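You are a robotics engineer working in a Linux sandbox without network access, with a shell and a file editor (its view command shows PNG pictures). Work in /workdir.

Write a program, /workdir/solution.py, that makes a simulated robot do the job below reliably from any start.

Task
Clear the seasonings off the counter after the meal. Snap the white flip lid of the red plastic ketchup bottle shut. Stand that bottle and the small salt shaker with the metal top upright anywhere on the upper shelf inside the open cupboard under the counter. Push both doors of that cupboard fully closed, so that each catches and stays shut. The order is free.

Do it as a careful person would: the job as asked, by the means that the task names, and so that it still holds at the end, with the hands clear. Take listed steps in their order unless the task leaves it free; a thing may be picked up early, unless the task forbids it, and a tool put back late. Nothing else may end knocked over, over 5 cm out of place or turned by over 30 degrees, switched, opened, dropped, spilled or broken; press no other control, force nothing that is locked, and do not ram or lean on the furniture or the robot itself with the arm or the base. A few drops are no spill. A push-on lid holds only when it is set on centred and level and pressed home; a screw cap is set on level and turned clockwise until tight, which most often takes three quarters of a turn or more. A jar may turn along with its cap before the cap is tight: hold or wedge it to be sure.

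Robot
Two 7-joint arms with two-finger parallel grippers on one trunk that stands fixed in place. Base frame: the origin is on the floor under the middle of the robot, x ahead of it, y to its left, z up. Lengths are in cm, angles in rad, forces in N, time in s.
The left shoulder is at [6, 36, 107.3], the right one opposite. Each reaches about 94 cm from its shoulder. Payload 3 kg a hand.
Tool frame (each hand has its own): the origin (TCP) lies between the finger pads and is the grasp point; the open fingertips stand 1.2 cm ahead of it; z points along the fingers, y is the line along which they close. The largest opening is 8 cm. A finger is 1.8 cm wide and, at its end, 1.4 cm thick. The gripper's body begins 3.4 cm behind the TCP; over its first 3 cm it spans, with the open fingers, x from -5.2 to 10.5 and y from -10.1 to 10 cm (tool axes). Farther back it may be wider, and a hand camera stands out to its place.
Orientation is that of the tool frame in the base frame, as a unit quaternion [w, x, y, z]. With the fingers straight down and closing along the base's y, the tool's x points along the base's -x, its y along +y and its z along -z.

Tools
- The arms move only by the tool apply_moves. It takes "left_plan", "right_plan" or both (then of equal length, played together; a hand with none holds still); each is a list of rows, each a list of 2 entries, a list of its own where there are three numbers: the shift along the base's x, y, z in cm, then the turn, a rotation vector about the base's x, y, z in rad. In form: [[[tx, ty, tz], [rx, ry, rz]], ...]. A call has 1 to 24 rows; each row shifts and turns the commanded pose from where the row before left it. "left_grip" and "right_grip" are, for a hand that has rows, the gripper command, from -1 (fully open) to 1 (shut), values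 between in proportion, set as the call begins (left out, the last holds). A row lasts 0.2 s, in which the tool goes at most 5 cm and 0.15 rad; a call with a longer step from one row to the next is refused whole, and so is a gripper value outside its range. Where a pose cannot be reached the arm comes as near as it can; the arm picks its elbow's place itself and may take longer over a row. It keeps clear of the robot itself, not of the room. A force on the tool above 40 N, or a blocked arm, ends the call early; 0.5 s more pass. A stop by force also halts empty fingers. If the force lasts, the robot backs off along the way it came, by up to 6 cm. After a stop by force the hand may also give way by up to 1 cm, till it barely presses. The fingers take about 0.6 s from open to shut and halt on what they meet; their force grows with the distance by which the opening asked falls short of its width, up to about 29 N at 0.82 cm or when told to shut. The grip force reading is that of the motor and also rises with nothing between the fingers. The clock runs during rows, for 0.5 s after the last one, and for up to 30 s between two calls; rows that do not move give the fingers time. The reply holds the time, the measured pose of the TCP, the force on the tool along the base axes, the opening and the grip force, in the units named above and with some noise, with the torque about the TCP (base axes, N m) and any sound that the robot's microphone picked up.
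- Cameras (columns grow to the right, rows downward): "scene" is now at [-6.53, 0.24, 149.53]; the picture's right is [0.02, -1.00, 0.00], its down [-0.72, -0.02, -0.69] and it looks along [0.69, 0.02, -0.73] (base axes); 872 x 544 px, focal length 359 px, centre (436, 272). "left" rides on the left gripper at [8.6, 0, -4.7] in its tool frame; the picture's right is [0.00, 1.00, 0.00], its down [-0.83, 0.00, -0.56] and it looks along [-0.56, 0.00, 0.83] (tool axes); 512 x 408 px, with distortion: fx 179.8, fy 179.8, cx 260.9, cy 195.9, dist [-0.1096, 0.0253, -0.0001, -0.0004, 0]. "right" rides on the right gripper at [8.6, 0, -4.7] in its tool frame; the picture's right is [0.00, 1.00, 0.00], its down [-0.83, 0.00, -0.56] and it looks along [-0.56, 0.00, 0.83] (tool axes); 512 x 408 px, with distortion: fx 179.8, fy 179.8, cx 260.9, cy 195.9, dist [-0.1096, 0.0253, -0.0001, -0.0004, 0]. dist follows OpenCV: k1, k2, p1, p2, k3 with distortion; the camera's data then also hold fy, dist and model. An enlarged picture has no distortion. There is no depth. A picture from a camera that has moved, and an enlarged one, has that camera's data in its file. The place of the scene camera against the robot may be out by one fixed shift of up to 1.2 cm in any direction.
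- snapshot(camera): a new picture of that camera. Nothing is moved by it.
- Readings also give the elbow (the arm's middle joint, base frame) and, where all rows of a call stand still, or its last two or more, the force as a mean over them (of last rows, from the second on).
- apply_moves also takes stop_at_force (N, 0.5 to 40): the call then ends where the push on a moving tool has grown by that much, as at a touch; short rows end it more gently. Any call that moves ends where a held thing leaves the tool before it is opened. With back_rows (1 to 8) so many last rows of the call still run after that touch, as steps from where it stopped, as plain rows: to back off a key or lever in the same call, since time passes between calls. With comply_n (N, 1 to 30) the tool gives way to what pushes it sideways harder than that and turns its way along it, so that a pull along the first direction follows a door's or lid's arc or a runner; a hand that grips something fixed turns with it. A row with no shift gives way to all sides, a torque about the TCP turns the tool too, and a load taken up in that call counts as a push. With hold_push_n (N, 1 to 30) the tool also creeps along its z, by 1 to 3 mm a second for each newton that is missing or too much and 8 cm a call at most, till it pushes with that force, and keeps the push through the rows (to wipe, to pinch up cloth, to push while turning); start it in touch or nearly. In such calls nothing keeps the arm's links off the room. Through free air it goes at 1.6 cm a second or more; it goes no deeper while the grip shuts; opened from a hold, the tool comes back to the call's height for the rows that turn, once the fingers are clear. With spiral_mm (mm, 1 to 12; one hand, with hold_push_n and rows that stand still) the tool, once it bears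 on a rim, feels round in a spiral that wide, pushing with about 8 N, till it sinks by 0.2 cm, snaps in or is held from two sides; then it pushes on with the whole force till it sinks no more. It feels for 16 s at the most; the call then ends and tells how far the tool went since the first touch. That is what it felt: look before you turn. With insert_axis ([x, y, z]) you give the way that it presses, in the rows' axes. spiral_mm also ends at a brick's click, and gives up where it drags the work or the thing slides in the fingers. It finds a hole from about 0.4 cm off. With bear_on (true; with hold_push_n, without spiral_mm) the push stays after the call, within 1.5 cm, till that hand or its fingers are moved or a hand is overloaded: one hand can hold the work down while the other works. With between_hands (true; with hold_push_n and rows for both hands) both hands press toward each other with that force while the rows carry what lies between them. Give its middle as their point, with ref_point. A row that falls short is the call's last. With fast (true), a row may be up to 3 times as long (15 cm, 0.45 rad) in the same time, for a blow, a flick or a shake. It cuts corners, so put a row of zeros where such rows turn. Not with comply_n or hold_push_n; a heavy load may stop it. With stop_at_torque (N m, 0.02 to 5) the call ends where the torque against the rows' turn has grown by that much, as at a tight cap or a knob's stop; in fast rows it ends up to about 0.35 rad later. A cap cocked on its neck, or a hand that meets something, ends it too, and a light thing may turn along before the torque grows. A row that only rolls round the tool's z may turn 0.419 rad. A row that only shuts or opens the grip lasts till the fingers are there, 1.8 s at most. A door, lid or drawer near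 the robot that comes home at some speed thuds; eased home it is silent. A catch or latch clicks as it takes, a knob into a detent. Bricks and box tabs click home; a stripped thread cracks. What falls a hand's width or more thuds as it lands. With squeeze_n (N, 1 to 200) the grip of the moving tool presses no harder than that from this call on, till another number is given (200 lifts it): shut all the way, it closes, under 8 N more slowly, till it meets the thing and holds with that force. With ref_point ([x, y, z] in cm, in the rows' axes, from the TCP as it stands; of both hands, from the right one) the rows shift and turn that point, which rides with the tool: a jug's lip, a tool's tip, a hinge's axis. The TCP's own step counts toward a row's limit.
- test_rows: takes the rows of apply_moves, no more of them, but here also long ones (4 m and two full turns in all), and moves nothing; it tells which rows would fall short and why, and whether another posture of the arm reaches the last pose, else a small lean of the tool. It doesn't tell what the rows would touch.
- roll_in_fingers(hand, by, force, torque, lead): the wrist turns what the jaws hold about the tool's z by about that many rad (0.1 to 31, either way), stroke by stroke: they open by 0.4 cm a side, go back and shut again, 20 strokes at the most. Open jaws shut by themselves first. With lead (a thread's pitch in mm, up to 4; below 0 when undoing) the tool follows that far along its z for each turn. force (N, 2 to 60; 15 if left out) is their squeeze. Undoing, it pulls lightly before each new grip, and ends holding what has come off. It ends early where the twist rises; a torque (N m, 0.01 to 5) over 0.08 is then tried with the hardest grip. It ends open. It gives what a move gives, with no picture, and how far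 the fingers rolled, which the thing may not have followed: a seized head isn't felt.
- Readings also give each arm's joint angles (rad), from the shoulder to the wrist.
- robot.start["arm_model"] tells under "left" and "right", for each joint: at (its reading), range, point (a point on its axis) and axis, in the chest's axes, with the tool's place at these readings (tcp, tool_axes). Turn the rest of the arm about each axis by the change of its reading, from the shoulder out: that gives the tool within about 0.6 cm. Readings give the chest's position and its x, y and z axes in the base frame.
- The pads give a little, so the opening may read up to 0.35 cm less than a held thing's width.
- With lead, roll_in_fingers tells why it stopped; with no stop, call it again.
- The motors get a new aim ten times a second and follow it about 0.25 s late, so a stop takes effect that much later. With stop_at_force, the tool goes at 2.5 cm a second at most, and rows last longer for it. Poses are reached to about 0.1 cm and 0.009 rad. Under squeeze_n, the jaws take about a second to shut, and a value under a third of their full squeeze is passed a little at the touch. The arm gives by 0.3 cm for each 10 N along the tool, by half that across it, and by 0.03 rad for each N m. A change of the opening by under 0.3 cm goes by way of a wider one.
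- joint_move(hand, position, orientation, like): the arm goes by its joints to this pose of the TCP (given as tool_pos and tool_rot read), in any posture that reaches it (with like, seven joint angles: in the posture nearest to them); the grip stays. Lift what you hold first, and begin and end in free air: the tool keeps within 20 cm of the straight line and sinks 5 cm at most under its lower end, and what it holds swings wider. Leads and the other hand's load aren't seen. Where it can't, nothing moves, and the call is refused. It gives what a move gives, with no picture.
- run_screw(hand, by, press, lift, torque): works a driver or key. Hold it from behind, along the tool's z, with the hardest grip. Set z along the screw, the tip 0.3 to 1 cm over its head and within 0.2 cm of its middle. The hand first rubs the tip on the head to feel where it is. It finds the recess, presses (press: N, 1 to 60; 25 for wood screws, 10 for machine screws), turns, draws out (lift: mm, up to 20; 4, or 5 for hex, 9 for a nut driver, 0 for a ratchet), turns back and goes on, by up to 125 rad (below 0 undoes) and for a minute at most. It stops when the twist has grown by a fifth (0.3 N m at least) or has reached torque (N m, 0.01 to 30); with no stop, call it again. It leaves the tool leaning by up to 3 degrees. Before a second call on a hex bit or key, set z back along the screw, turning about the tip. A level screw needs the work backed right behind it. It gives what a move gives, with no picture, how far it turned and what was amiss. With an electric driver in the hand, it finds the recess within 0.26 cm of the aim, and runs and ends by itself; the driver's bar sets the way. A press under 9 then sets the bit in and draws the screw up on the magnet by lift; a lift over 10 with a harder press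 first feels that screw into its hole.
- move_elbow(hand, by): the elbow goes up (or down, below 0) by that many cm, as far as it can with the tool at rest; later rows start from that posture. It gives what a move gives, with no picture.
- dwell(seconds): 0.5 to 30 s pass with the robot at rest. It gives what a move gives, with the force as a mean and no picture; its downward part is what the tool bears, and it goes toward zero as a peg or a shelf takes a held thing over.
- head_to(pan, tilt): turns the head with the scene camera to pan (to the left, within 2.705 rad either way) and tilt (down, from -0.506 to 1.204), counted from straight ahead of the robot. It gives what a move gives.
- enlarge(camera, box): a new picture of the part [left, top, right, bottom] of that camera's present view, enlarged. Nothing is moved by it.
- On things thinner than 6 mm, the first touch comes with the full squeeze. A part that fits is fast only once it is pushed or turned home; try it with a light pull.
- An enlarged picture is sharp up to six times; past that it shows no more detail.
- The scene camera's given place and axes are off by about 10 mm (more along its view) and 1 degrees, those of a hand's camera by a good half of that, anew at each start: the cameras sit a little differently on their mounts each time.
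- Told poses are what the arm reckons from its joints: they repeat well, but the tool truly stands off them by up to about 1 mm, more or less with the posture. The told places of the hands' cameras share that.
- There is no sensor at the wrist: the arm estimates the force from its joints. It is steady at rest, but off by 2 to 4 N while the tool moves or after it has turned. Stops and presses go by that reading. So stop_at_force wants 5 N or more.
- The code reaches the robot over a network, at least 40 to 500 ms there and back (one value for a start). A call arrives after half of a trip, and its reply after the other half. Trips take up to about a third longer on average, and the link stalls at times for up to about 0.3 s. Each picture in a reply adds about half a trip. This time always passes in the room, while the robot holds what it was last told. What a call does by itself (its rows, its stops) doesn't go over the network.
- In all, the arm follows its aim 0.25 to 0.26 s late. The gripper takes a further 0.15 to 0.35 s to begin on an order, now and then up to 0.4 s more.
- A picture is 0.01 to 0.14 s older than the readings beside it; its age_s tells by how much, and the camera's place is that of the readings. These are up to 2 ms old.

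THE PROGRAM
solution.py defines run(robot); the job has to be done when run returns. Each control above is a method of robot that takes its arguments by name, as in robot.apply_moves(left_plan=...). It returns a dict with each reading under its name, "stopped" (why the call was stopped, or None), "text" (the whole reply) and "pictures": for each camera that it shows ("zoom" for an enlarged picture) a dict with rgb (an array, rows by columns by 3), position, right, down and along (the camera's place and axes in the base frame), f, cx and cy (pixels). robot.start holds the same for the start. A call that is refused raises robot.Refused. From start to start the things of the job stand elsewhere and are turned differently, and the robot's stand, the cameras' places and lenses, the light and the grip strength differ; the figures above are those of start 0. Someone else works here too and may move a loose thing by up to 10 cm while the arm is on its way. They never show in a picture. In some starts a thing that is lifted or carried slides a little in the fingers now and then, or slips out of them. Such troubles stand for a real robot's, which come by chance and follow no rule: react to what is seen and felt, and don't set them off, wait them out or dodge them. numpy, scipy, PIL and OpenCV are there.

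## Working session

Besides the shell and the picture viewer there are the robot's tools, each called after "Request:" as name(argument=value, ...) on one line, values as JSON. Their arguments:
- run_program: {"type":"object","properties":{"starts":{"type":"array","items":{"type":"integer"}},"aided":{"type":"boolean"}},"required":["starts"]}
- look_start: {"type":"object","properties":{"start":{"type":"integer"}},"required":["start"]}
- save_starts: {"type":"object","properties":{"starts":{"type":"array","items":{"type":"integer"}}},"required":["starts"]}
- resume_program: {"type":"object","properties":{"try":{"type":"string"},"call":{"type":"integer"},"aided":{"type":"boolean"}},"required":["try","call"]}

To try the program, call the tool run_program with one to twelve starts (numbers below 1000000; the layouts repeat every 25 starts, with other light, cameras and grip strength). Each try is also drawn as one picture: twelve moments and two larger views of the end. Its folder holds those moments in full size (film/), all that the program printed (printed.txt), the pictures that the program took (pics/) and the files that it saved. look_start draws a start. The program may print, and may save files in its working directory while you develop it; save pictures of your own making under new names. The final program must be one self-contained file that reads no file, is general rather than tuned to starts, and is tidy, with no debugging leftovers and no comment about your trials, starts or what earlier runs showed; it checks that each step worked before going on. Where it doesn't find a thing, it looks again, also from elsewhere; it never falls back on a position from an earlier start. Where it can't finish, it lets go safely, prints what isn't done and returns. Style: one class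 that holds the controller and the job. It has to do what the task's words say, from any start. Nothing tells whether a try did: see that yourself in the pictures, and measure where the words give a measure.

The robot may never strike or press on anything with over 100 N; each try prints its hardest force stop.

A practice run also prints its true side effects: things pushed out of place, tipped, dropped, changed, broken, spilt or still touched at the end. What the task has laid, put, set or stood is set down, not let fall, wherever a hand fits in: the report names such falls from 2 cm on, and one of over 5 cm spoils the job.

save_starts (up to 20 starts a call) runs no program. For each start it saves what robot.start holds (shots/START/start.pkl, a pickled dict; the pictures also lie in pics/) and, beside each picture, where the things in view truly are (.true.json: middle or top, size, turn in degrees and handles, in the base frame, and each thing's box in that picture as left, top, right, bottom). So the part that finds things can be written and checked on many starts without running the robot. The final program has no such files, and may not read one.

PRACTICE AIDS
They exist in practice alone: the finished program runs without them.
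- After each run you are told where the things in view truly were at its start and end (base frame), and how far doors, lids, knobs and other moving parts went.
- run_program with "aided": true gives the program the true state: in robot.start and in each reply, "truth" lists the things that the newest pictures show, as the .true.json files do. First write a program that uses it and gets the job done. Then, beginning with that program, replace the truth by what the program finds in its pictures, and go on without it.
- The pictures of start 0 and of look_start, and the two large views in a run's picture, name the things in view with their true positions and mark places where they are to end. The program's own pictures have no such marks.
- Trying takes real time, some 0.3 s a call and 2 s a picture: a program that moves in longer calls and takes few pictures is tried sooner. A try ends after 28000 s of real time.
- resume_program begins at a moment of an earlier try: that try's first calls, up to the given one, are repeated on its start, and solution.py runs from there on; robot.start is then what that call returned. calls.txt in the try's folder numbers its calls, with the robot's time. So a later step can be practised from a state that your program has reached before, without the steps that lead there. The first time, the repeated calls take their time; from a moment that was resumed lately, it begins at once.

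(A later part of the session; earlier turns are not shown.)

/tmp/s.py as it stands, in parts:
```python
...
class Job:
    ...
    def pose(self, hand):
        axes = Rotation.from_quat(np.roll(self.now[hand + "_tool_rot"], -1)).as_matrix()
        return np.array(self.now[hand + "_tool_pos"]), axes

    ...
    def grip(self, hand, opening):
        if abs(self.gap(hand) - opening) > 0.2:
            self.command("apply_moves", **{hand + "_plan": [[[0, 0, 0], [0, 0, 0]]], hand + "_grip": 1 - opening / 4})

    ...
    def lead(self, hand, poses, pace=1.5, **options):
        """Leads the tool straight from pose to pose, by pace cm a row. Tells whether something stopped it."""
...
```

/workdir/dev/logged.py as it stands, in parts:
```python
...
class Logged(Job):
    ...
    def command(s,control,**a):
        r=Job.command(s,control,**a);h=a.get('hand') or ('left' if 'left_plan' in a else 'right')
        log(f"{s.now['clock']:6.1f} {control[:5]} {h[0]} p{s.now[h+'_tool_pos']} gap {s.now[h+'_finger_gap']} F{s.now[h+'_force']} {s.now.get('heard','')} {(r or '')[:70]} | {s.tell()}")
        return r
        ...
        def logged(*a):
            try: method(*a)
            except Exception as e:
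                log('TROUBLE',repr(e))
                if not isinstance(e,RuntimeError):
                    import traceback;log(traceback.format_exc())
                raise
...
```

```bash
cd /workdir && cat src/44_work.py
```

```text
    # ---------------------------------------------------------- the lid
    def lid_path(self, axes):
        """The TCP's way down behind the lid, round with it and onto the cap."""
        bottle = self.where["bottle"]
        behind = on_lid(bottle, LID_OPEN, axes, off=1.0)
        arc = [on_lid(bottle, angle, axes) for angle in np.linspace(LID_OPEN, 0.35, 7)]
        return np.stack([behind + 4 * UP, behind, *arc, on_lid(bottle, 0, axes, reach=2.3)], 1)

    def lid_ways(self):
        """The better hand for shutting the lid, and its ways to do it."""
        bottle = self.where["bottle"]
        scene = self.blocks(without=["bottle"]), SHUT_HAND
        shut, opened = (thing_blocks(make_thing("bottle", bottle.row, bottle.level, lid_open=state))
                        for state in (False, True))

        def make_plan(azimuth, pitch, flip):
            axes = tool_axes(azimuth, pitch, np.pi * (flip > 0.5))
            pos = self.lid_path(axes)[:, [0, 1, 4, 9]]
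            near = np.min([tool_clearance(pos[:, step], axes, own, HAND_BALLS)
                           for step, own in ((1, opened), (2, shut), (3, shut))], 0)
            hooked = np.maximum(axes[:, :, 2] @ heading(bottle.yaw), 0)
            bonus = np.where(near > 0.5, np.minimum(near - 1.5, 0) - 2 * hooked - np.abs(pitch - 0.9) / 2, -FAR)
            return SimpleNamespace(pos=pos, axes=axes[:, None], scenes=[scene] * 4, key=0, bonus=bonus)

        return self.best_ways(make_plan, [-np.pi, 0.4, 0], [np.pi, 1.4, 1])

    def shut_lid(self):
        """Folds the lid down with the shut fingers and presses it till it clicks."""
        hand, ways = self.lid_ways()
        if not hand or ways.merit[0] < 0.5:
            self.bring_nearer("bottle", HANDS)
            return
        axes = self.begin(hand, ways, SHUT).axes[0]
        self.confirm(hand, "bottle")
        path = [(pos, axes) for pos in self.lid_path(axes[None])[0]]
        with self.handling("bottle"):
            self.slide(hand, path[:2])
            self.slide(hand, path[2:-1], 0.4)
            self.clicked = False
            self.lead(hand, [(path[-1][0] + 0.6 * UP, axes), (path[-1][0] - 1.4 * UP, axes)], 0.2, stop_at_force=15)
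            self.snapped = self.clicked
            self.lead(hand, [(path[-1][0] + 5 * UP, axes)])
            if not self.snapped:
                raise RuntimeError("the lid did not click")
        self.where["bottle"].lid_open = False

    # ---------------------------------------------------------- the doors
    def door_ways(self, name, goal):
        """Ways to swing a door to the goal angle with the shut fingers."""
        side, start, inner = DOORS[name], self.door[name], goal > self.door[name]
        angles = np.r_[start, start, np.linspace(start, goal, int(abs(goal - start) / 0.16) + 2), goal, goal]
        off, back = np.zeros((2, len(angles)))
        off[[0, 1, -2, -1]], back[[0, -1]] = 1.5 if inner else 2.5, 5
        blocks, scenes = self.blocks(without=[name]), []
        for angle, stand_off in zip(angles, off):
            leaf, handle = door_blocks(self.kitchen, side, angle)
            leaf[7] = -1.2
            scenes.append((blocks + [leaf, handle], SHUT_HAND if stand_off else HAND_BALLS))

        def make_plan(radius, height, slant, pitch, roll, follows):
            height, pos, axes = np.minimum(height, DOOR_TOP - 1.8), [], []
            for step, angle in enumerate(angles):
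                facing = self.kitchen[2] - side * (follows * angle + (1 - follows) * (start + goal) / 2)
                axes.append(tool_axes(facing + np.pi * inner + slant, pitch, roll))
                pos.append(on_door(self.kitchen, side, angle, radius, height, axes[-1], inner, off[step])
                           - back[step] * axes[-1][:, :, 2])
            bonus = np.minimum(radius - 30, 0) / 12 - np.maximum(radius - 40, 0) / 5 - np.abs(slant) * np.cos(pitch) / 2
            return SimpleNamespace(pos=np.stack(pos, 1), axes=np.stack(axes, 1), scenes=scenes, key=len(pos) // 2,
                                   bonus=bonus)

        slant = 1.9 if inner else 1.2
        hand, ways = self.best_ways(make_plan, [32 if inner else 14, 44, -slant, -0.2, -np.pi, 0],
                                    [43, 94, slant, 1.7 if goal else 1.1, np.pi, 1])
        return hand, ways, angles

    def swing_door(self, name, goal):
        """Swings a door to the goal angle; at 0 it is pressed home."""
        hand, ways, angles = self.door_ways(name, goal)
        if not hand:
            raise RuntimeError(f"no hand can swing the {name}")
        way = self.begin(hand, ways, SHUT)
        path = list(zip(way.pos, way.axes))
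        self.clicked = False
        self.doubted.add(name)
        if goal:
            stopped = self.lead(hand, path[1:-2], 0.5, stop_at_force=14)
        else:
            near, home = ((way.pos[-3] + depth * heading(self.kitchen[2]), way.axes[-3]) for depth in (-1.2, 2.0))
            stopped = (self.lead(hand, path[1:-3] + [near], 0.5, stop_at_force=14)
                       or self.lead(hand, [home], 0.2, stop_at_force=12))
        here, axes = self.pose(hand)
        fine = np.linspace(2, len(path) - 3, 100)
        apart = np.linalg.norm(np.stack([np.interp(fine, range(len(path)), p) for p in way.pos.T], 1) - here, axis=1)
        self.door[name] = float(np.interp(fine[np.argmin(apart)], range(len(path)), angles))
        if abs(self.door[name] - goal) > 0.07:
            off = way.pos[1] - way.pos[2]
            self.lead(hand, [(here + off, axes), (here + off - 5 * axes[:, 2], axes)])
            raise RuntimeError(f"the {name} is blocked at {math.degrees(self.door[name]):.0f} degrees")
        self.door[name] = goal
        self.lead(hand, path[-2:])
        if goal == 0 and not (stopped and self.clicked):
            raise RuntimeError(f"the {name} did not click into its catch")
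        self.doubted.remove(name)

    def shut_door(self, name):
        while self.door[name] > 0.5:
            self.swing_door(name, max(self.door[name] - 0.62, 0.35))
        self.swing_door(name, 0.0)

    def widest(self, name):
        """How far a door can open before it nears the robot's body."""
        side = DOORS[name]
        for angle in np.arange(self.door[name], np.pi / 2, 0.02):
            edge = placed(door_frame(self.kitchen, side, angle),
                          [[0, -side * DOOR_WIDTH, 72], [-4.6, -side * 43, 72], [0, -side * 38, 72]])
            if distance_to(OWN_BLOCKS, edge[None], np.zeros(3))[0] < 3:
                return angle
        return max(np.pi / 2, self.door[name])

    # ---------------------------------------------------------- carrying
    def grasps(self, hand, name, without=()):
        """Ways to reach for a thing, take it and lift it."""
        kind, thing = THINGS[name], self.where[name]
        first, last = (int(grip_style(pitch, 0)) for pitch in kind.pitches)
        azimuth, style = grid(bearing(thing.foot - SHOULDER[hand]) + np.arange(-1.9, 1.91, 0.12),
                              np.arange(first, last + 2))
        axes = style_axes(azimuth, style)
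        at = np.tile(thing.foot + kind.grip_at * UP, (len(axes), 1))
        own = thing_blocks(thing)
        near = tool_clearance(at, axes, own, OPEN_HAND)
        lens = tool_clearance(at, axes, own, np.array([[*CAMERA_AT, 0]]))
        bonus = np.where(near > 0, np.minimum(near - 0.8, 0) + np.minimum(lens - 1.2, 0) / 3, -FAR)
        if thing.lid_open:
            bonus = np.where(np.cos(azimuth - thing.yaw) > 0.8, bonus, -FAR)
        pos = np.stack([at - 8 * axes[:, :, 2], at - 4 * axes[:, :, 2], at, at + LIFT * UP], 1)
        scene = self.blocks(without=[name, *without]), OPEN_HAND
        ways = strokes(hand, SimpleNamespace(pos=pos, axes=axes[:, None], scenes=[scene] * 4, key=2, bonus=bonus),
                       TIGHT, keep=2500)
        ways.style = style[ways.index]
        return ways

    def free_space(self, feet, name):
        """How far places on a surface are from the cupboard's sides and from all on it but this thing."""
        blocks = [*self.clutter.values(), *(block(self.kitchen, *spans) for spans in FURNITURE[3:5])]
        blocks += [b for other, thing in self.where.items() if other != name for b in thing_blocks(thing)]
        return distance_to(blocks, (feet[:, None] + 2.5 * UP).astype(np.float32), [0.0])

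    def settings(self, hand, name, level, grasp_merit, door=None, liking=None):
        """Ways to bring a thing to a free place on the shelf or the counter, set it down and leave it."""
        kind = THINGS[name]
        scene = self.blocks(without=[name], door=door), OPEN_HAND
        edge = SURFACES[level][0] + kind.radius
        heights, radii = np.array(kind.balls).T

        def make_plan(x, y, azimuth, pitch, flip):
            feet, style = placed(self.kitchen, np.stack([x, y, np.full(len(x), level)], 1)), grip_style(pitch, flip)
            axes, at = style_axes(self.kitchen[2] + azimuth, style), feet + kind.grip_at * UP
            back = -10 * heading(self.kitchen[2] + azimuth) * (level == SHELF)
            pos = np.stack([at + 3.5 * UP + back, at + LIFT * UP + 0.7 * back, at + LIFT * UP, at,
                            at - 4 * axes[:, :, 2], at - 8 * axes[:, :, 2]], 1)
            space = self.free_space(feet, name) - kind.radius
            entering = distance_to(scene[0], (feet + back)[:, None] + np.outer(heights + 3.5, UP), radii)
            bonus = (np.minimum(space - 3.5, 0) / 1.5 + np.minimum(x - edge - 2, 0) + np.minimum(entering - 3, 0)
                     + np.minimum([grasp_merit.get(s, -FAR) for s in style], ROOMY) - ROOMY)
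            bonus = np.where((space > 1.2) & (entering > TIGHT), bonus + (liking(feet) if liking else 0), -FAR)
            return SimpleNamespace(pos=pos, axes=axes[:, None], scenes=[scene] * 6, key=2, bonus=bonus)

        pitches = np.array([min(grasp_merit) // 2 - 0.5, max(grasp_merit) // 2 + 0.5]) * PITCH_STEP
        ways = search(hand, make_plan, [edge + 0.8, -36, -1.3, pitches[0], 0],
                      [edge + (8 if level == SHELF else 20), 36, 1.3, pitches[1], 1], self.rng, 5000)
        ways.style, ways.foot = grip_style(*ways.choice.T[3:]), ways.pos[:, 3] - kind.grip_at * UP
        return ways

    def transfer(self, name, level, without=(), door=None, liking=None):
        """The better hand's grasps and settings for moving a thing to that level; None if no hand can."""
        best = None
        for hand in HANDS:
            grasps = self.grasps(hand, name, without)
            merits = {style: grasps.merit[grasps.style == style].max() for style in set(grasps.style)}
            settings = self.settings(hand, name, level, merits, door, liking) if merits else grasps
            if len(settings.q):
                merit = settings.merit[0] - 0.3 * (hand in self.parked)
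                if not best or merit > best.merit:
                    best = SimpleNamespace(name=name, level=level, liking=liking, hand=hand, grasps=grasps,
                                           settings=settings, merit=merit)
        return best

    def leaving_room(self, name, later):
        """A liking for places on the shelf that leave the later transfer its best ways."""
        ways, radius = picked(later.settings, slice(300)), THINGS[name].radius
        ys, loss = np.arange(-36, 37, 2.0), []
        for y in ys:
            foot = placed(self.kitchen, [SHELF_EDGE + radius + 2.5, y, SHELF])
            blocks = thing_blocks(make_thing(name, [*foot[:2], self.kitchen[2]], SHELF))
            room = np.min([tool_clearance(ways.pos[:, step], ways.axes[:, step], blocks, OPEN_HAND)
                           for step in range(5)], 0)
            room = np.minimum(room, np.linalg.norm(ways.foot - foot, axis=1) - radius - THINGS[later.name].radius)
            loss.append(max((ways.merit + np.minimum(room - ways.room, 0)).max() - ways.merit[0], -4))
        return lambda feet: np.interp(within(self.kitchen, feet)[:, 1], ys, loss)

    def take_hold(self, hand, name):
        self.grip(hand, SHUT)
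        if not THINGS[name].gaps[0] < self.gap(hand) < THINGS[name].gaps[1]:
            raise RuntimeError(f"the fingers did not take the {name} (opening {self.gap(hand):.1f} cm)")

    def check_hold(self, hand):
        if self.gap(hand) < HOLDING:
            raise RuntimeError(f"the {self.load[hand].name} slipped out of the fingers")

    def held_thing(self, hand):
        """The load as it should hang in the fingers."""
        (pos, axes), load = self.pose(hand), self.load[hand]
        return make_thing(load.name, [*pos[:2], bearing(axes[:, 2]) + load.yaw], pos[2] - THINGS[load.name].grip_at,
                          lid_open=load.lid_open)

    def looks_shifted(self, hand):
        """Whether the hand's camera shows the load otherwise than at the last look."""
        self.check_hold(hand)
        load = self.load[hand]
        before, load.view = load.view, self.take(hand)
        return likeness(before, load.view, self.held_thing(hand)) < 0.4

    def lower(self, hand, level):
        """Lowers the load's foot as far as to a level, and tells whether it met something before that."""
        pos, axes = self.pose(hand)
        met = self.lead(hand, [(pos + (level - self.held_thing(hand).level) * UP, axes)], 0.25, stop_at_force=6)
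        self.check_hold(hand)
        return met

    def feel_free(self, hand):
        """Checks that the load, carried low over the counter, has not slid down onto it."""
        pose = self.pose(hand)
        if self.lower(hand, COUNTER + 0.6):
            raise RuntimeError(f"the {self.load[hand].name} slid in the fingers")
        self.slide(hand, [pose])

    def choose_grasp(self, plan):
        """The best of a transfer's grasps from which a route leads on to one of its settings."""
        grasps, settings = plan.grasps, picked(plan.settings, slice(200))
        apart = np.linalg.norm(grasps.q[:, None, -1] - settings.q[:, 0], axis=2)
        best = np.array([grasps.merit[grasps.style == style].max() for style in settings.style])
        worth = np.where(grasps.style[:, None] == settings.style,
                         settings.merit + grasps.merit[:, None] - best - 0.3 * apart, -np.inf)
        blocks = self.blocks(plan.hand, without=[plan.name])
        for _ in range(8):
            i, j = np.unravel_index(np.argmax(worth), worth.shape)
            axes = grasps.axes[i, 0]
            if np.isfinite(worth[i, j]) and find_route(plan.hand, grasps.q[i, -1], settings.q[j, 0], blocks,
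                                                       loaded_hand(plan.name, axes), self.rng, axes[2], effort=300):
                return picked(grasps, [i])
            worth -= 1.5 * np.outer(np.linalg.norm(grasps.q[:, -1] - grasps.q[i, -1], axis=1) < 1,
                                    np.linalg.norm(settings.q[:, 0] - settings.q[j, 0], axis=1) < 1)
        raise RuntimeError(f"no route for carrying the {plan.name}")

    def pick_up(self, hand, name, grasp):
        """Takes a thing by its top, lifts it a little and checks that it came along."""
        grasp = self.begin(hand, grasp, OPEN)
        self.confirm(hand, name)
        axes, at = grasp.axes[0], self.where[name].foot + THINGS[name].grip_at * UP
        with self.handling(name):
            self.slide(hand, [(at - 5 * axes[:, 2], axes), (at, axes)])
            self.take_hold(hand, name)
        self.note_load(hand, self.where.pop(name), axes)
        self.slide(hand, [(at + LIFT * UP, axes)], 1.0)
        if self.looks_shifted(hand):
            self.feel_free(hand)

    def note_load(self, hand, thing, axes):
        """Notes what a hand holds, how it holds it and how that looks."""
        self.load[hand] = SimpleNamespace(name=thing.name, lid_open=thing.lid_open, view=self.take(hand), up=axes[2],
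                                          style=int(grip_style(math.asin(-axes[2, 2]), axes[2, 0] + 0.5)),
                                          yaw=thing.yaw - bearing(axes[:, 2]), balls=loaded_hand(thing.name, axes))

    def glide(self, hand, settings, level):
        """Carries the load straight and low over the counter, to a setting on it or off its edge."""
        (pos, axes), load, part = self.pose(hand), self.load[hand], np.linspace(0, 1, 13)
        if level == COUNTER:
            shift, turned = settings.pos[:, 2] - pos, wrap(bearing(settings.axes[:, 0, :, 2]) - bearing(axes[:, 2]))
            inner = 1.0
        else:
            course, turned = grid(np.linspace(-1.2, 1.2, 13), np.linspace(-1, 1, 9))
            depth, radius = within(self.kitchen, pos)[0] - COUNTER_EDGE, THINGS[load.name].radius
            shift = -heading(self.kitchen[2] + course) * ((depth + radius) / np.cos(course))[:, None]
            inner = max(depth - radius - 0.5, 0) / (depth + radius)
        ways = self.ways_from_here(hand, pos + shift[:, None] * part[:, None], rot_z(np.outer(turned, part)) @ axes,
                                   load.balls, LIFT - 0.9, -np.linalg.norm(shift, axis=1) / 20)
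        if not len(ways.q):
            return
        apart = np.linalg.norm(ways.q[:, None, -1] - settings.q[:, 0], axis=2)
        best = ways.index[np.argmax(ways.merit + (settings.merit - apart).max(1))]
        legs = np.linspace(0, inner, int(inner * np.linalg.norm(shift[best]) / 15) + 2)[1:]
        *stops, end = [(pos + done * shift[best], rot_z(done * turned[best]) @ axes) for done in (*legs, 1.0)]
        for stop in stops:
            self.slide(hand, [stop], 2.0)
            if self.looks_shifted(hand):
                self.feel_free(hand)
        if inner < 1:
            self.slide(hand, [end], 2.0)
            if self.looks_shifted(hand):
                self.slide(hand, [(place + LIFT * UP, held) for place, held in (end, stops[-1])])
                self.feel_free(hand)
                self.slide(hand, [end], 2.0)

    def set_down(self, hand, settings, level):
        """Brings the load low over its place in short legs, a little higher once it looks slid, and leaves it."""
        way = picked(settings, self.go_to_any(hand, settings.q[:, 0], settings.merit))
        load, axes, rise = self.load[hand], way.axes[0], 0.0
        load.view = self.take(hand)
        for pos in np.linspace(way.pos[1], way.pos[2], 3 if level == SHELF else 1):
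            if self.lead(hand, [(pos + rise * UP, axes)], stop_at_force=12):
                self.check_hold(hand)
                self.slide(hand, [(way.pos[0], axes)])
                raise RuntimeError(f"the {load.name} met something on the way to its place")
            if self.looks_shifted(hand):
                rise = 0.7
        self.release(hand, level)

    def release(self, hand, level, askew=False):
        """Lowers the load onto the surface under it, sees to it that it stands upright, and leaves it."""
        name, above = self.load[hand].name, self.pose(hand)
        if not self.lower(hand, level - 1.2):
            self.slide(hand, [above])
            raise RuntimeError(f"the {name} did not meet anything to stand on")
        held = self.held_thing(hand)
        thing = make_thing(name, held.row, level, lid_open=held.lid_open)
        if askew or held.level > level + 0.9:
            with suppress(RuntimeError):
                self.straighten(hand, thing)
            with suppress(RuntimeError):
                self.park(OTHER[hand])
        self.let_go(hand)
        self.load[hand] = None
        (pos, axes), (aside, rise) = self.pose(hand), grid([0, -0.3, 0.3], [0, 0.3, 0.8])
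        back = unit(np.outer(aside, axes[:, 1]) + np.outer(rise, UP) - axes[:, 2])
        places = pos - 3 * axes[:, 2] + back[:, None] * np.array([[0], [2.5], [5]])
        ways = self.ways_from_here(hand, places, axes, OPEN_HAND, -1, -3 * np.hypot(aside, rise))
        self.where[name] = thing
        with self.handling(name):
            self.slide(hand, [(place, axes) for place in (ways.pos[0] if len(ways.q) else places[0])[::2]])
        self.confirm(hand, name)

    def straighten(self, hand, thing):
        """Turns the load upright on its foot, watched by the other hand's camera, and notes where it then stands."""
        height = THINGS[thing.name].height
        for _ in range(3):
            (pos, axes), views = self.pose(hand), []
            sights = thing.foot + np.outer([0.1, 0.3, 0.6], height * UP)
            for _ in range(2):
                views.append(self.look_at(sights, (0.25, 0.9), 28 + height / 2, views))
                views.append(self.zoom(views[-1], sights, 3 + height / 3))
            foot, lean = find_lean(make_thing(thing.name, self.held_thing(hand).row, thing.level), views,
                                   bearing(axes[:, 2]), self.rng)
            thing.row[:2] = thing.foot[:2] = foot[:2]
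            if abs(lean) < 0.08:
                return
            share, across = np.linspace(1, 0.4, 7), heading(bearing(axes[:, 2]) + np.pi / 2)
            turns = Rotation.from_rotvec(np.outer(-lean * np.outer(share, [0, 0.5, 1]), across)).as_matrix()
            turns = turns.reshape(len(share), -1, 3, 3)
            ways = self.ways_from_here(hand, foot + 0.4 * UP + turns @ (pos - foot), turns @ axes, HAND_BALLS, 0.3,
                                       10 * (share - 1))
            if not len(ways.q):
                return
            self.slide(hand, list(zip(ways.pos[0], ways.axes[0])), 0.7)
            self.lower(hand, self.held_thing(hand).level - 2.5)

    def carry(self, plan):
        self.park(OTHER[plan.hand])
        grasp = self.choose_grasp(plan)
        again = self.settings(plan.hand, plan.name, plan.level, {grasp.style[0]: ROOMY}, liking=plan.liking)
        settings = joined([picked(plan.settings, plan.settings.style == grasp.style[0]), again])
        self.pick_up(plan.hand, plan.name, grasp)
        self.glide(plan.hand, settings, plan.level)
        self.set_down(plan.hand, settings, plan.level)

    def bring_nearer(self, name, hands):
        """Moves a thing on the counter to where these hands reach it with ease."""
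        def liking(feet):
            reach = np.min([np.linalg.norm((feet - SHOULDER[hand])[:, :2], axis=1) for hand in hands], 0)
            return -np.abs(reach - 62) / 8

        plan = self.transfer(name, COUNTER, liking=liking)
        if not plan:
            raise RuntimeError(f"no hand can move the {name}")
        self.carry(plan)

    def shelf_merit(self, hand, name, door=None):
        """How well a hand could set a thing on the shelf if it held it the best way."""
        first, last = (int(grip_style(pitch, 0)) for pitch in THINGS[name].pitches)
        ways = self.settings(hand, name, SHELF, dict.fromkeys(range(first, last + 2), ROOMY), door)
        return ways.merit[0] if len(ways.q) else -FAR

    def make_way(self, names):
        """Opens a door that is ajar farther, if that makes the shelf much easier to reach."""
        def total(door):
            return sum(max(ease(self.transfer(name, SHELF, without=names, door=door)), -3) for name in names)

        name = min(DOORS, key=self.door.get)
        now, widest = total({}), self.widest(name)
        if now < 2.5 * len(names):
            angles = [a for a in {min(0.8, widest), min(0.95, widest)} if a > self.door[name] + 0.15]
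            gains = {angle: total({name: angle}) - now - 0.2 * angle for angle in angles}
            if gains and max(gains.values()) > 0.8:
                self.swing_door(name, max(gains, key=gains.get))

    def stow(self, names):
        """Takes one of these things from the counter to the shelf, or nearer to a hand that can.

        The shaker needs more room for the hand, so it goes first unless the bottle is in its way."""
        self.make_way(names)
        alone = {name: self.transfer(name, SHELF, without=names) for name in names}
        for name, hand in itertools.product(names, HANDS):
            far = np.linalg.norm((self.where[name].foot - SHOULDER[hand])[:2]) > 78
            if far and ease(alone[name]) < 0.8 and self.shelf_merit(hand, name) > ease(alone[name]) + 0.7:
                self.bring_nearer(name, [hand])
                return
        plans = {name: self.transfer(name, SHELF) for name in names}
        name = max(names, key=lambda n: ease(plans[n]) - ease(alone[n]) + 0.6 * (n == "shaker") if plans[n] else -FAR)
        plan = plans[name]
        for other in names:
            if other != name and alone[other]:
                plan = self.transfer(name, SHELF, liking=self.leaving_room(name, alone[other]))
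        if not plan:
            raise RuntimeError(f"no hand can take the {name} to the shelf")
        self.carry(plan)
```

```bash
cd /workdir && cat src/48_run.py; cat dev/logged.py; cat dev/sum.py
```

```text
    # ---------------------------------------------------------- putting things right
    def retreat(self, hand):
        """Takes an empty hand back from a lost thing, and straight out of the room in which that may be."""
        (pos, axes), start = self.pose(hand), self.joints(hand)
        if clearance(hand, start, self.blocks(hand), OPEN_HAND)[0] > 0:
            return
        self.grip(hand, OPEN)
        back = pos + 6 * unit(0.3 * UP - axes[:, 2])
        way, length = unit(self.rng.normal(size=(3000, 3)) + UP - axes[:, 2]), self.rng.uniform(1, 45, 3000)
        steps = back + (way * length[:, None])[:, None] * np.linspace(0, 1, 9)[:, None]
        known = self.blocks(hand, without=self.lost), OPEN_HAND
        plan = SimpleNamespace(pos=steps, axes=axes, key=0, bonus=way @ (UP - axes[:, 2]) - length / 15,
                               scenes=[([], OPEN_HAND)] + [known] * 7 + [(self.blocks(hand), OPEN_HAND)])
        ways = strokes(hand, plan, 0.5, start=start)
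        self.slide(hand, [(back, axes)] + [(end, axes) for end in ways.pos[:1, -1]], 2.0)

    def note_slips(self):
        """A thing that has left the fingers is to be looked for on the surface under them, if there is one."""
        for hand, load in self.load.items():
            if load and self.gap(hand) < HOLDING:
                self.load[hand], pos = None, self.pose(hand)[0]
                level = COUNTER if pos[2] > COUNTER else SHELF
                if within(self.kitchen, pos)[0] > SURFACES[level][0] - 4:
                    self.lost[load.name] = make_thing(load.name, [*pos[:2], 0], level)

    def put_down(self, hand):
        """Sets what a hand still holds down where it is, or else on a free place on the shelf or the counter."""
        load, held = self.load[hand], self.held_thing(hand)
        depth = within(self.kitchen, held.foot)[0] - THINGS[load.name].radius
        for level, (edge, *_) in SURFACES.items():
            if depth > edge and -1 < held.level - level < 2.5 * LIFT:
                self.release(hand, level)
                return
        load.balls = loaded_hand(load.name, style_axes(0, load.style), slack=3)
        for level in self.rng.permutation(list(SURFACES)):
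            settings = self.settings(hand, load.name, level, {load.style: ROOMY})
            if len(settings.q):
                self.set_down(hand, settings, level)
                return
        raise RuntimeError(f"no place for the {load.name}")

    def raising_ways(self, thing):
        """Ways to take a lying thing by its top, swing it round, tip it up on its foot and leave it."""
        kind, blocks = THINGS[thing.name], self.blocks(without=[thing.name])
        part = np.array([0, 0, 0, 0.25, 0.5, 0.75, 1, 1, 1, 1, 1, 1, 1, 1])
        tilt = np.pi / 2 * np.array([1, 1, 1, 1, 1, 1, 1, 0.8, 0.6, 0.4, 0.2, 0, 0, 0])
        lift, back = np.r_[0, 0, np.full(10, 1.2), 0, 0], np.r_[8, np.zeros(12), 8]
        heights, radii = np.array(kind.balls).T

        def make_plan(pitch, flip, turned, x, y):
            frames = rot_z(thing.yaw + np.outer(turned, part)) @ rot_y(tilt)
            feet = thing.foot + np.c_[x, y, 0 * x][:, None] * part[:, None]
            feet[..., 2] = thing.level + lift + kind.thickness / 2 * np.sin(tilt)
            axes = frames @ tool_axes(0, pitch, np.pi * (flip > 0.5))[:, None]
            pos = feet + frames[..., 2] * kind.grip_at - back[:, None] * axes[..., 2]
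            swept = np.min([self.free_space(feet[:, step] + frames[:, step, :, 2] * height, thing.name) - radius
                            for step in range(3, 8) for height, radius in zip(heights, radii)], 0)
            space = np.minimum(self.free_space(feet[:, -1], thing.name),
                               within(self.kitchen, feet[:, -1])[:, 0] - SURFACES[thing.level][0]) - kind.radius
            bonus = np.minimum(swept - 1, 0) + np.minimum(space - 3, 0) - np.abs(turned) / 3 - np.hypot(x, y) / 10
            scenes = [(blocks, OPEN_HAND if step in (0, 12, 13) else HAND_BALLS) for step in range(len(part))]
            return SimpleNamespace(pos=pos, axes=axes, scenes=scenes, key=11, bonus=np.where(space > 0.8, bonus, -FAR))

        return self.best_ways(make_plan, [kind.pitches[0], 0, -np.pi, -12, -12], [0.8, 1, np.pi, 12, 12])

    def stand_up(self, name):
        """Stands a thing that has fallen over on its foot again."""
        thing = self.where[name]
        hand, ways = self.raising_ways(thing)
        if not hand:
            raise RuntimeError(f"no hand can stand the {name} up")
        way = self.begin(hand, ways, OPEN)
        path = list(zip(way.pos, way.axes))
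        self.confirm(hand, name)
        self.lost[name] = self.where.pop(name)
        self.slide(hand, path[1:2], 1.0)
        self.take_hold(hand, name)
        try:
            self.slide(hand, path[2:-2], 1.0)
        except RuntimeError:
            self.lead(hand, [(self.pose(hand)[0] - 3 * UP, self.pose(hand)[1])], 0.25, stop_at_force=6)
            self.let_go(hand)
            raise
        del self.lost[name]
        axes = way.axes[-1]
        self.note_load(hand, make_thing(name, [0, 0, bearing(axes[:, 2])], thing.level, lid_open=thing.lid_open), axes)
        self.release(hand, thing.level, askew=True)

    # ---------------------------------------------------------- the order of the work
    def open_steps(self):
        """What remains to be done, the most urgent first: each step's name, tries, method and arguments."""
        if not self.surveyed:
            return [("look over the kitchen", 3, self.survey)]
        steps = [(f"put the {load.name} down", 6, self.put_down, hand) for hand, load in self.load.items() if load]
        if steps:
            return steps
        steps += [(f"find the {name} again", 8, self.find_again, name) for name in self.lost]
        steps += [(f"stand the {name} up", 5, self.stand_up, name) for name, thing in self.where.items() if thing.lying]
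        steps += [(f"look at the {name}", 4, self.check_door, name) for name in self.doubted]
        standing = {name: thing for name, thing in self.where.items() if not thing.lying}
        if "bottle" in standing and not self.snapped:
            steps.append(("snap the lid shut", 5, self.shut_lid))
        out = [name for name in THINGS if name in standing and standing[name].level == COUNTER]
        steps += [(f"put the {' and the '.join(names)} on the shelf", 6, self.stow, names)
                  for names in ([out, out[:1], out[1:]] if len(out) > 1 else [out]) if names]
        return steps + [(f"shut the {name}", 3, self.shut_door, name)
                        for name in sorted(DOORS, key=self.door.get, reverse=True) if self.door[name]]

    def attempt(self, what, method, *arguments):
        try:
            method(*arguments)
        except (RuntimeError, ValueError, self.robot.Refused) as trouble:
            print(f"Trouble while trying to {what}: {trouble}")
            self.note_slips()

    def run(self):
        """Does the open steps till none is left or has a try left, clears the hands and tells the outcome."""
        tried = Counter()
        while steps := [step for step in self.open_steps() if tried[step[0]] < step[1]]:
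            what, _, *call = steps[0]
            tried[what] += 1
            self.attempt(what, *call)
        if self.kitchen is not None:
            for hand in HANDS:
                self.attempt(f"clear the {hand} hand", self.park, hand)
        undone = [step[0] for step in self.open_steps()]
        undone += [f"find the {name}" for name in THINGS if name not in {**self.where, **self.lost}]
        print("Not done: " + "; ".join(undone) if undone else "The job is done.")


def run(robot):
    Job(robot).run()
"""unaided job with a log (the log alone reads the truth when the run is aided)"""
import glob,pickle,time,sys
exec(''.join(open(f).read() for f in sorted(glob.glob('/workdir/src/*.py'))))
np.set_printoptions(precision=2,suppress=True,linewidth=200)
NAMES={'bottle':'tomato ketchup bottle','shaker':'salt shaker'}
LOG=open('log.txt','w')
def log(*a): print(*a,file=LOG,flush=True)
_fit=fit_thing
def fit_thing(thing,views,rng,pull=0.0):
    f=_fit(thing,views,rng,pull)
    if pull: log(f'   CHECK {thing.name} ly{int(thing.lying)} z{thing.level:.0f} fit {f.fit:.2f} ev {f.evidence:.0f} d {f.row-thing.row}')
    return f
_find=find_thing
def find_thing(name,views,places,lying,rng):
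    f=_find(name,views,places,lying,rng);log(f'   FIND {name} ly{int(lying)} n{len(views)} fit {f.fit:.2f} ev {f.evidence:.0f} at {f.row}');return f
_like0=likeness
def likeness(a,b,t):
    v=_like0(a,b,t);log('   LIKE',t.name,'%.2f'%v);return v
_lean0=find_lean
def find_lean(thing,views,az,rng):
    f,l=_lean0(thing,views,az,rng);log('   LEAN',thing.name,f,'%.1f'%np.degrees(l));return f,l
class Logged(Job):
    out=[];what=''
    def tell(s):
        T={t['name']:t for t in s.now.get('truth') or []}
        return ' '.join(f"{n[0]}{T[v]['centre']} tilt {T[v]['tilt']}" for n,v in NAMES.items() if v in T)+' '+str([T[k]['now'] for k in T if 'now' in T[k] and ('door' in k or 'lid' in k)]) if T else ''
    def command(s,control,**a):
        r=Job.command(s,control,**a);h=a.get('hand') or ('left' if 'left_plan' in a else 'right')
        log(f"{s.now['clock']:6.1f} {control[:5]} {h[0]} p{s.now[h+'_tool_pos']} gap {s.now[h+'_finger_gap']} F{s.now[h+'_force']} {s.now.get('heard','')} {(r or '')[:70]} | {s.tell()}")
        return r
    def view_of(s,camera,picture):
        v=Job.view_of(s,camera,picture);s.out.append((s.what,sys._getframe(2).f_code.co_name,camera,dict(picture),v.balls,{k:v for k,v in s.now.items() if k not in ('pictures','text')}));log('   PIC',len(s.out)-1,camera,s.out[-1][1]);return v
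    def seek(s,last,views=()):
        Job.seek(s,last,views);t=s.where[last.name];log('   FOUND',t.name,t.row[:2],'yaw %.0f'%np.degrees(wrap(t.yaw-np.pi/2*(not t.lying))),t.level,'lying',t.lying,'lid',t.lid_open,'vouched',t.vouched)
    def confirm(s,hand,name):
        if name=='shaker':
            t=s.where[name];f=_fit(t,[s.zoom(s.take(hand),spine(t),4.5)],np.random.default_rng(1),8);log('   ZOOMFIT %.2f'%f.fit)
        Job.confirm(s,hand,name)
    def check_door(s,name):
        Job.check_door(s,name);log('   DOORS',np.degrees(list(s.door.values())))
    def attempt(s,what,method,*a):
        s.what=what;log('==',what,'%.0f'%time.process_time())
        def logged(*a):
            try: method(*a)
            except Exception as e:
                log('TROUBLE',repr(e))
                if not isinstance(e,RuntimeError):
                    import traceback;log(traceback.format_exc())
                raise
        Job.attempt(s,what,logged,*a)
        if what.startswith('look') and s.kitchen is not None: log('   KITCHEN',s.kitchen,np.degrees(list(s.door.values())),s.mount)
    def run(s):
        try: Job.run(s)
        finally: pickle.dump(dict(views=s.out,mount=s.mount,kitchen=s.kitchen),open('views.pkl','wb'));log('CPU %.0f'%time.process_time())
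def run(robot): Logged(robot).run()
import resource
_run=run
def run(robot):
    try: _run(robot)
    finally: log('RSS',resource.getrusage(resource.RUSAGE_SELF).ru_maxrss//1024,resource.getrlimit(resource.RLIMIT_AS))
import sys,glob,re
for d in sorted(glob.glob(f'/workdir/runs/{sys.argv[1]}_start*')):
    L=open(d+'/log.txt').read().split('\n');out=[]
    for l in L:
        if l.startswith('=='): out.append('|'+''.join(w[0] for w in l.split()[1:-1]))
        elif 'CHECK' in l: w=l.split();out.append(w[1][0]+('L' if w[2]=='ly1' else '')+w[5][1:].replace('.',''))
        elif 'LIKE' in l: out.append('~'+l.split()[2][1:]) if float(l.split()[2])<.5 else 0
        elif 'ZOOMFIT' in l: out.append('z'+l.split()[-1][-2:]+('-' if '-' in l else ''))
        elif 'LEAN' in l: out.append('LEAN'+l.split()[-1])
        elif 'SHIFT' in l: out.append('SHIFT'+l.split()[1][0]+'%.0f'%sum(float(x)**2 for x in l.split('[')[1][:-1].split())**.5)
        elif 'FOUND' in l: out.append('F')
        elif 'TROUBLE' in l: out.append('!!'+l[22:90])
        elif 'DOORS' in l or l.startswith('CPU'): out.append(l.strip())
        elif 'thud' in l: out.append('THUD')
    print(d.split('start')[-1],' '.join(out))
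```

Request:
resume_program(try="033_start262", call=133, aided=true)

```text
start 262: the program ran to its end; ended at 251 s after 21 calls; force stops 0; side effects: ketchup lid is still touched; picture: runs/034_start262/film.png
truly, at the start (base frame, cm): tomato ketchup bottle flip lid middle [92.1, 24.6, 113.0], turned to 100.0 degrees (shut 0.0, open 150.0); tomato ketchup bottle middle [92.1, 21.9, 101.2], turned 0.0 degrees; salt shaker middle [79.4, 27.5, 95.8], turned -104.0 degrees; left cupboard door middle [59.4, 55.5, 51.3], turned to 20.0 degrees (shut 0.0, open 108.0); right cupboard door middle [43.5, -13.0, 51.3], turned to 90.0 degrees (shut 0.0, open 108.0)
truly, at the end (base frame, cm): tomato ketchup bottle flip lid middle [77.0, 7.2, 72.4], turned to 0.2 degrees (shut 0.0, open 150.0); tomato ketchup bottle middle [77.2, 6.9, 62.1], turned 39.0 degrees; top cupboard shelf top [96.0, 31.7, 52.3], turned -90.0 degrees; left cupboard door middle [59.4, 55.5, 51.3], turned to 20.0 degrees (shut 0.0, open 108.0); right cupboard door middle [43.5, -13.0, 51.3], turned to 90.0 degrees (shut 0.0, open 108.0); tumbler middle [84.0, -5.3, 56.9], turned -90.0 degrees; raw chicken nugget middle [95.0, -7.0, 93.3], turned -89.0 degrees; cereal bowl middle [84.0, 37.7, 55.7], turned -90.0 degrees; raw chicken nugget middle [99.2, -3.6, 93.3], turned 94.0 degrees; skimmer middle [106.5, 11.5, 92.3], turned 1.0 degrees; dinner plate middle [101.5, -7.0, 92.6], turned -90.0 degrees; raw chicken nugget middle [99.2, -10.5, 93.3], turned -93.0 degrees; raw chicken nugget middle [104.0, -3.6, 93.3], turned -87.0 degrees; raw chicken nugget middle [104.0, -10.5, 93.2], turned 87.0 degrees; raw chicken nugget middle [108.3, -7.0, 93.4], turned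 91.0 degrees
truly, parts that move: tomato ketchup bottle flip lid turns from 0 (shut) to 150 (open) degrees: 100 at the start, -0 to 100 on the way, 0.2 at the end; left cupboard door turns from 0 (shut) to 108 (open) degrees: 20 at the start, 20 to 20 on the way, 20 at the end; right cupboard door turns from 0 (shut) to 108 (open) degrees: 90 at the start, 90 to 90 on the way, 90 at the end; dial turns from 0 (shut) to 355 (open) degrees: 0 at the start, 0 to 0 on the way, 0 at the end
```

```bash
cd /workdir && cat runs/034_start262/log.txt | cut -c1-220; sed -n 125,140p runs/033_start262/calls.txt | cut -c1-200
```

```text
rot [[ 0.   -0.14  0.99]
 [-0.    0.99  0.14]
 [-1.   -0.   -0.  ]] [0.5, -1.3, 1.0] [0.06, 0.17, 0.33]
[([76.4, 9.0, 62.1], 53.0, 2)] 37.7 [0.06, 0.17, 0.33]
 226.0 apply l p[76.32, 9.18, 71.21] gap 4.6 F[-0.8, -1.5, 0.8]   | b[76.7, 8.5, 62.1] tilt 2 s[73.9, 19.0, 56.7] tilt 0 [0.1, 20.0, 90.0]
 227.3 dwell r p[50.88, -35.99, 146.25] gap 8.0 F[-0.7, 3.0, 1.6]   | b[76.7, 8.5, 62.1] tilt 2 s[73.9, 19.0, 56.7] tilt 0 [0.1, 20.0, 90.0]
[([76.7, 8.5, 62.1], 41.0, 2)] 0.3 [0.13, 0.22, 0.27]
 228.7 dwell r p[50.88, -35.98, 146.25] gap 8.0 F[-0.8, 3.1, 1.6]   | b[76.7, 8.5, 62.1] tilt 2 s[73.9, 19.0, 56.7] tilt 0 [0.1, 20.0, 90.0]
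[([76.7, 8.5, 62.1], 41.0, 2)] 0.2 [0.12, 0.15, 0.27]
 230.0 dwell r p[50.88, -35.98, 146.25] gap 8.0 F[-0.7, 3.4, 1.4]   | b[76.7, 8.5, 62.1] tilt 2 s[73.9, 19.0, 56.7] tilt 0 [0.1, 20.0, 90.0]
[([76.7, 8.5, 62.1], 41.0, 2)] 0.1 [0.09, 0.18, 0.25]
 231.4 dwell r p[50.88, -35.99, 146.25] gap 8.0 F[-0.8, 3.2, 1.5]   | b[76.7, 8.5, 62.1] tilt 2 s[73.9, 19.0, 56.7] tilt 0 [0.1, 20.0, 90.0]
[([76.7, 8.5, 62.1], 41.0, 2)] 0.3 [0.12, 0.2, 0.29]
 232.5 apply l p[76.32, 9.19, 71.18] gap 5.4 F[0.8, -0.9, 0.2]   | b[76.8, 8.3, 62.1] tilt 2 s[73.9, 19.0, 56.7] tilt 0 [0.1, 20.0, 90.0]
 233.8 dwell r p[50.88, -35.98, 146.25] gap 8.0 F[-0.4, 3.0, 1.6]   | b[76.8, 8.3, 62.1] tilt 2 s[73.9, 19.0, 56.7] tilt 0 [0.2, 20.0, 90.0]
[([76.8, 8.3, 62.1], 41.0, 2)] 0.0 [0.11, 0.27, 0.23]
 235.2 dwell r p[50.88, -35.99, 146.25] gap 8.0 F[-0.4, 2.8, 1.5]   | b[76.8, 8.3, 62.1] tilt 2 s[73.9, 19.0, 56.7] tilt 0 [0.2, 20.0, 90.0]
[([76.8, 8.3, 62.1], 41.0, 2)] 0.0 [0.13, 0.24, 0.18]
 236.6 dwell r p[50.88, -35.98, 146.25] gap 8.0 F[-0.5, 2.9, 1.4]   | b[76.8, 8.3, 62.1] tilt 2 s[73.9, 19.0, 56.7] tilt 0 [0.2, 20.0, 90.0]
[([76.8, 8.3, 62.1], 41.0, 2)] 0.0 [0.15, 0.27, 0.16]
 238.0 dwell r p[50.88, -35.99, 146.25] gap 8.0 F[-0.5, 2.6, 1.4]   | b[76.8, 8.3, 62.1] tilt 2 s[73.9, 19.0, 56.7] tilt 0 [0.2, 20.0, 90.0]
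[([76.8, 8.3, 62.1], 41.0, 2)] 0.0 [0.13, 0.27, 0.13]
 239.1 apply l p[76.31, 9.19, 71.18] gap 6.2 F[0.2, -0.6, -0.6]   | b[76.8, 8.0, 62.1] tilt 1 s[73.9, 19.0, 56.7] tilt 0 [0.1, 20.0, 90.0]
 240.5 dwell r p[50.88, -35.99, 146.25] gap 8.0 F[-0.3, 2.7, 1.6]   | b[76.8, 8.0, 62.1] tilt 1 s[73.9, 19.0, 56.7] tilt 0 [0.2, 20.0, 90.0]
[([76.8, 8.0, 62.1], 39.0, 1)] 0.0 [0.24, 0.22, 0.18]
 241.8 dwell r p[50.88, -35.99, 146.25] gap 8.0 F[-0.2, 3.0, 1.7]   | b[76.8, 8.0, 62.1] tilt 1 s[73.9, 19.0, 56.7] tilt 0 [0.2, 20.0, 90.0]
[([76.8, 8.0, 62.1], 39.0, 1)] 0.1 [0.2, 0.19, 0.23]
 243.2 dwell r p[50.88, -35.99, 146.25] gap 8.0 F[-0.3, 3.0, 1.6]   | b[76.8, 8.0, 62.1] tilt 1 s[73.9, 19.0, 56.7] tilt 0 [0.2, 20.0, 90.0]
[([76.8, 8.0, 62.1], 39.0, 1)] 0.0 [0.21, 0.19, 0.22]
 244.5 dwell r p[50.88, -35.99, 146.25] gap 8.0 F[-0.2, 2.9, 1.5]   | b[76.8, 8.0, 62.1] tilt 1 s[73.9, 19.0, 56.7] tilt 0 [0.2, 20.0, 90.0]
[([76.8, 8.0, 62.1], 39.0, 1)] 0.1 [0.19, 0.2, 0.2]
 245.8 apply l p[76.41, 9.19, 71.23] gap 8.0 F[0.7, -1.0, -1.0]   | b[77.2, 6.9, 62.1] tilt 2 s[73.9, 19.0, 56.7] tilt 0 [0.2, 20.0, 90.0]
 247.2 dwell r p[50.88, -35.98, 146.25] gap 8.0 F[-0.5, 2.7, 1.6]   | b[77.2, 6.9, 62.1] tilt 2 s[73.9, 19.0, 56.7] tilt 0 [0.2, 20.0, 90.0]
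[([77.2, 6.9, 62.1], 39.0, 2)] 0.0 [0.07, 0.13, 0.32]
 248.6 dwell r p[50.88, -35.98, 146.25] gap 8.0 F[-0.5, 2.9, 1.6]   | b[77.2, 6.9, 62.1] tilt 2 s[73.9, 19.0, 56.7] tilt 0 [0.2, 20.0, 90.0]
[([77.2, 6.9, 62.1], 39.0, 2)] 0.0 [0.07, 0.16, 0.3]
 250.0 dwell r p[50.88, -35.98, 146.25] gap 8.0 F[-0.5, 2.9, 1.7]   | b[77.2, 6.9, 62.1] tilt 2 s[73.9, 19.0, 56.7] tilt 0 [0.2, 20.0, 90.0]
[([77.2, 6.9, 62.1], 39.0, 2)] 0.1 [0.05, 0.16, 0.24]
 251.3 dwell r p[50.88, -35.98, 146.25] gap 8.0 F[-0.3, 2.9, 1.7]   | b[77.2, 6.9, 62.1] tilt 2 s[73.9, 19.0, 56.7] tilt 0 [0.2, 20.0, 90.0]
[([77.2, 6.9, 62.1], 39.0, 2)] 0.0 [0.07, 0.17, 0.23]
125 214.0 s joint_move
126 214.1 s snapshot
127 216.2 s apply_moves
128 216.4 s snapshot
129 218.8 s apply_moves
130 218.9 s snapshot
131 221.8 s apply_moves
132 222.0 s snapshot
133 224.5 s apply_moves
134 226.0 s apply_moves
135 227.1 s apply_moves
136 228.4 s apply_moves
137 229.7 s apply_moves
138 231.8 s apply_moves
139 232.0 s snapshot
140 232.3 s enlarge
```

```bash
cd /workdir && cat > dev/t_rel.py <<'EOF'
exec(open('/workdir/dev/logged.py').read())
def run(robot):
    j=Logged(robot);h='left'
    j.grip(h,4.6)
    for k in range(3):
        p,a=j.pose(h)
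        j.lead(h,[(p-0.2*UP,a)],0.25,stop_at_force=6)
    for g in (5.4,6.2,8):
        j.grip(h,g)
    j.command('dwell',seconds=1)
EOF
```

```text
(no output)
```

Request:
resume_program(try="033_start262", call=133, aided=true)

```text
start 262: the program ran to its end; ended at 234 s after 8 calls; force stops 0; side effects: none; picture: runs/035_start262/film.png
truly, at the start (base frame, cm): tomato ketchup bottle flip lid middle [92.1, 24.6, 113.0], turned to 100.0 degrees (shut 0.0, open 150.0); tomato ketchup bottle middle [92.1, 21.9, 101.2], turned 0.0 degrees; salt shaker middle [79.4, 27.5, 95.8], turned -104.0 degrees; left cupboard door middle [59.4, 55.5, 51.3], turned to 20.0 degrees (shut 0.0, open 108.0); right cupboard door middle [43.5, -13.0, 51.3], turned to 90.0 degrees (shut 0.0, open 108.0)
truly, at the end (base frame, cm): tomato ketchup bottle flip lid middle [76.9, 8.2, 72.3], turned to -0.0 degrees (shut 0.0, open 150.0); tomato ketchup bottle middle [76.8, 8.2, 62.0], turned 42.0 degrees; left cupboard door middle [59.4, 55.5, 51.3], turned to 20.0 degrees (shut 0.0, open 108.0); right cupboard door middle [43.5, -13.0, 51.3], turned to 90.0 degrees (shut 0.0, open 108.0); tumbler middle [84.0, -5.3, 56.9], turned -90.0 degrees; cereal bowl middle [84.0, 37.7, 55.7], turned -90.0 degrees; raw chicken nugget middle [95.0, -7.0, 93.3], turned -89.0 degrees; raw chicken nugget middle [99.2, -3.6, 93.3], turned 94.0 degrees; skimmer middle [106.5, 11.5, 92.3], turned 1.0 degrees; dinner plate middle [101.5, -7.0, 92.6], turned -90.0 degrees; raw chicken nugget middle [99.2, -10.5, 93.3], turned -93.0 degrees; raw chicken nugget middle [104.0, -3.6, 93.3], turned -87.0 degrees; raw chicken nugget middle [104.0, -10.5, 93.2],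 turned 87.0 degrees; raw chicken nugget middle [108.3, -7.0, 93.4], turned 91.0 degrees
truly, parts that move: tomato ketchup bottle flip lid turns from 0 (shut) to 150 (open) degrees: 100 at the start, -0 to 100 on the way, -0 at the end; left cupboard door turns from 0 (shut) to 108 (open) degrees: 20 at the start, 20 to 20 on the way, 20 at the end; right cupboard door turns from 0 (shut) to 108 (open) degrees: 90 at the start, 90 to 90 on the way, 90 at the end
```

```bash
cd /workdir && cat runs/035_start262/log.txt | cut -c1-220; grep -n "FOUND bottle" runs/033_start262/log.txt
```

```text
 226.0 apply l p[76.32, 9.18, 71.2] gap 4.6 F[-1.0, -0.9, -0.5]   | b[76.7, 8.5, 62.1] tilt 2 [0.1, 20.0, 90.0]
 227.1 apply l p[76.37, 9.21, 71.03] gap 4.6 F[0.2, 0.6, 0.4]   | b[76.7, 8.6, 62.1] tilt 2 [-0.0, 20.0, 90.0]
 227.9 apply l p[76.38, 9.19, 70.82] gap 4.6 F[-1.4, -0.9, -1.0]   | b[76.7, 8.5, 62.1] tilt 2 [-0.0, 20.0, 90.0]
 228.8 apply l p[76.34, 9.21, 70.6] gap 4.6 F[0.9, 0.5, 1.6]   | b[76.7, 8.6, 62.1] tilt 2 [-0.0, 20.0, 90.0]
 229.9 apply l p[76.35, 9.2, 70.6] gap 5.4 F[0.8, 0.4, 1.7]   | b[76.8, 8.3, 62.1] tilt 1 [-0.0, 20.0, 90.0]
 231.2 apply l p[76.34, 9.2, 70.6] gap 6.2 F[0.7, 0.8, 1.8]   | b[76.9, 8.2, 62.0] tilt 0 [-0.0, 20.0, 90.0]
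 232.5 apply l p[76.34, 9.19, 70.6] gap 8.0 F[1.2, 0.6, 1.2]   | b[76.8, 8.2, 62.0] tilt 0 [-0.0, 20.0, 90.0]
 234.2 dwell r p[50.88, -35.98, 146.26] gap 8.0 F[-0.5, 3.3, 1.5]   | b[76.8, 8.2, 62.0] tilt 0 [-0.0, 20.0, 90.0]
38:   FOUND bottle [92.17 21.97] yaw 0 91.4 lying False lid True vouched False
194:   FOUND bottle [77.11  6.32] yaw 33 52.3 lying False lid False vouched False
```

```bash
cd /workdir && ls runs | grep -E "start245|start4$|start204|start229|start254|start104"; for d in runs/0[23]*_start*; do [ -f $d/log.txt ] && awk -v d=$d '/apply/ && /gap (3\.[5-9]|4\.[0-2])/ {last=$0} /apply/ && /gap (4\.[4-9]|8\.0)/ { if (last!="" && last ~ /, 7[01]\.[0-9]+\] gap/) {split(last,a,"]"); n=split(a[1],b,","); printf "%s:%.2f ", substr(d,6), b[n]-52.3}; last="" }' $d/log.txt; done; echo
```

```text
011_start4
012_start4
014_start104
018_start204
020_start204
028_start229
030_start245
031_start245
032_start254
020_start204:18.76 021_start200:18.53 021_start207:18.87 021_start213:18.63 021_start214:18.77 021_start215:18.69 021_start216:18.51 022_start209:18.68 022_start212:18.74 022_start214:18.75 022_start217:18.59 022_start218:18.63 022_start219:18.58 023_start216:18.55 028_start226:18.59 028_start228:18.54 028_start229:18.51 028_start230:18.68 028_start231:18.55 028_start233:18.62 028_start234:18.54 028_start235:18.61 028_start236:18.72 028_start237:18.59 029_start238:18.56 029_start239:18.68 029_start240:18.52 029_start241:18.57 029_start242:18.55 029_start243:18.57 030_start116:18.63 030_start209:18.70 030_start211:18.63 030_start212:18.58 030_start214:18.60 030_start240:18.60 030_start244:18.54 030_start245:18.73 030_start246:18.72 030_start247:18.56 030_start249:18.63 032_start251:18.72 032_start253:18.78 032_start254:18.72 032_start261:18.66 032_start263:18.52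 032_start264:18.73 032_start265:18.74 032_start267:18.66 032_start269:18.57 032_start270:18.67 032_start274:18.67 032_start294:18.69 033_start250:18.70 033_start252:18.51 033_start255:18.70 033_start256:18.47 033_start258:18.57 033_start259:18.63 033_start260:18.75 033_start262:18.94 033_start266:18.74 033_start271:18.60 033_start286:18.73 033_start319:18.66 
```

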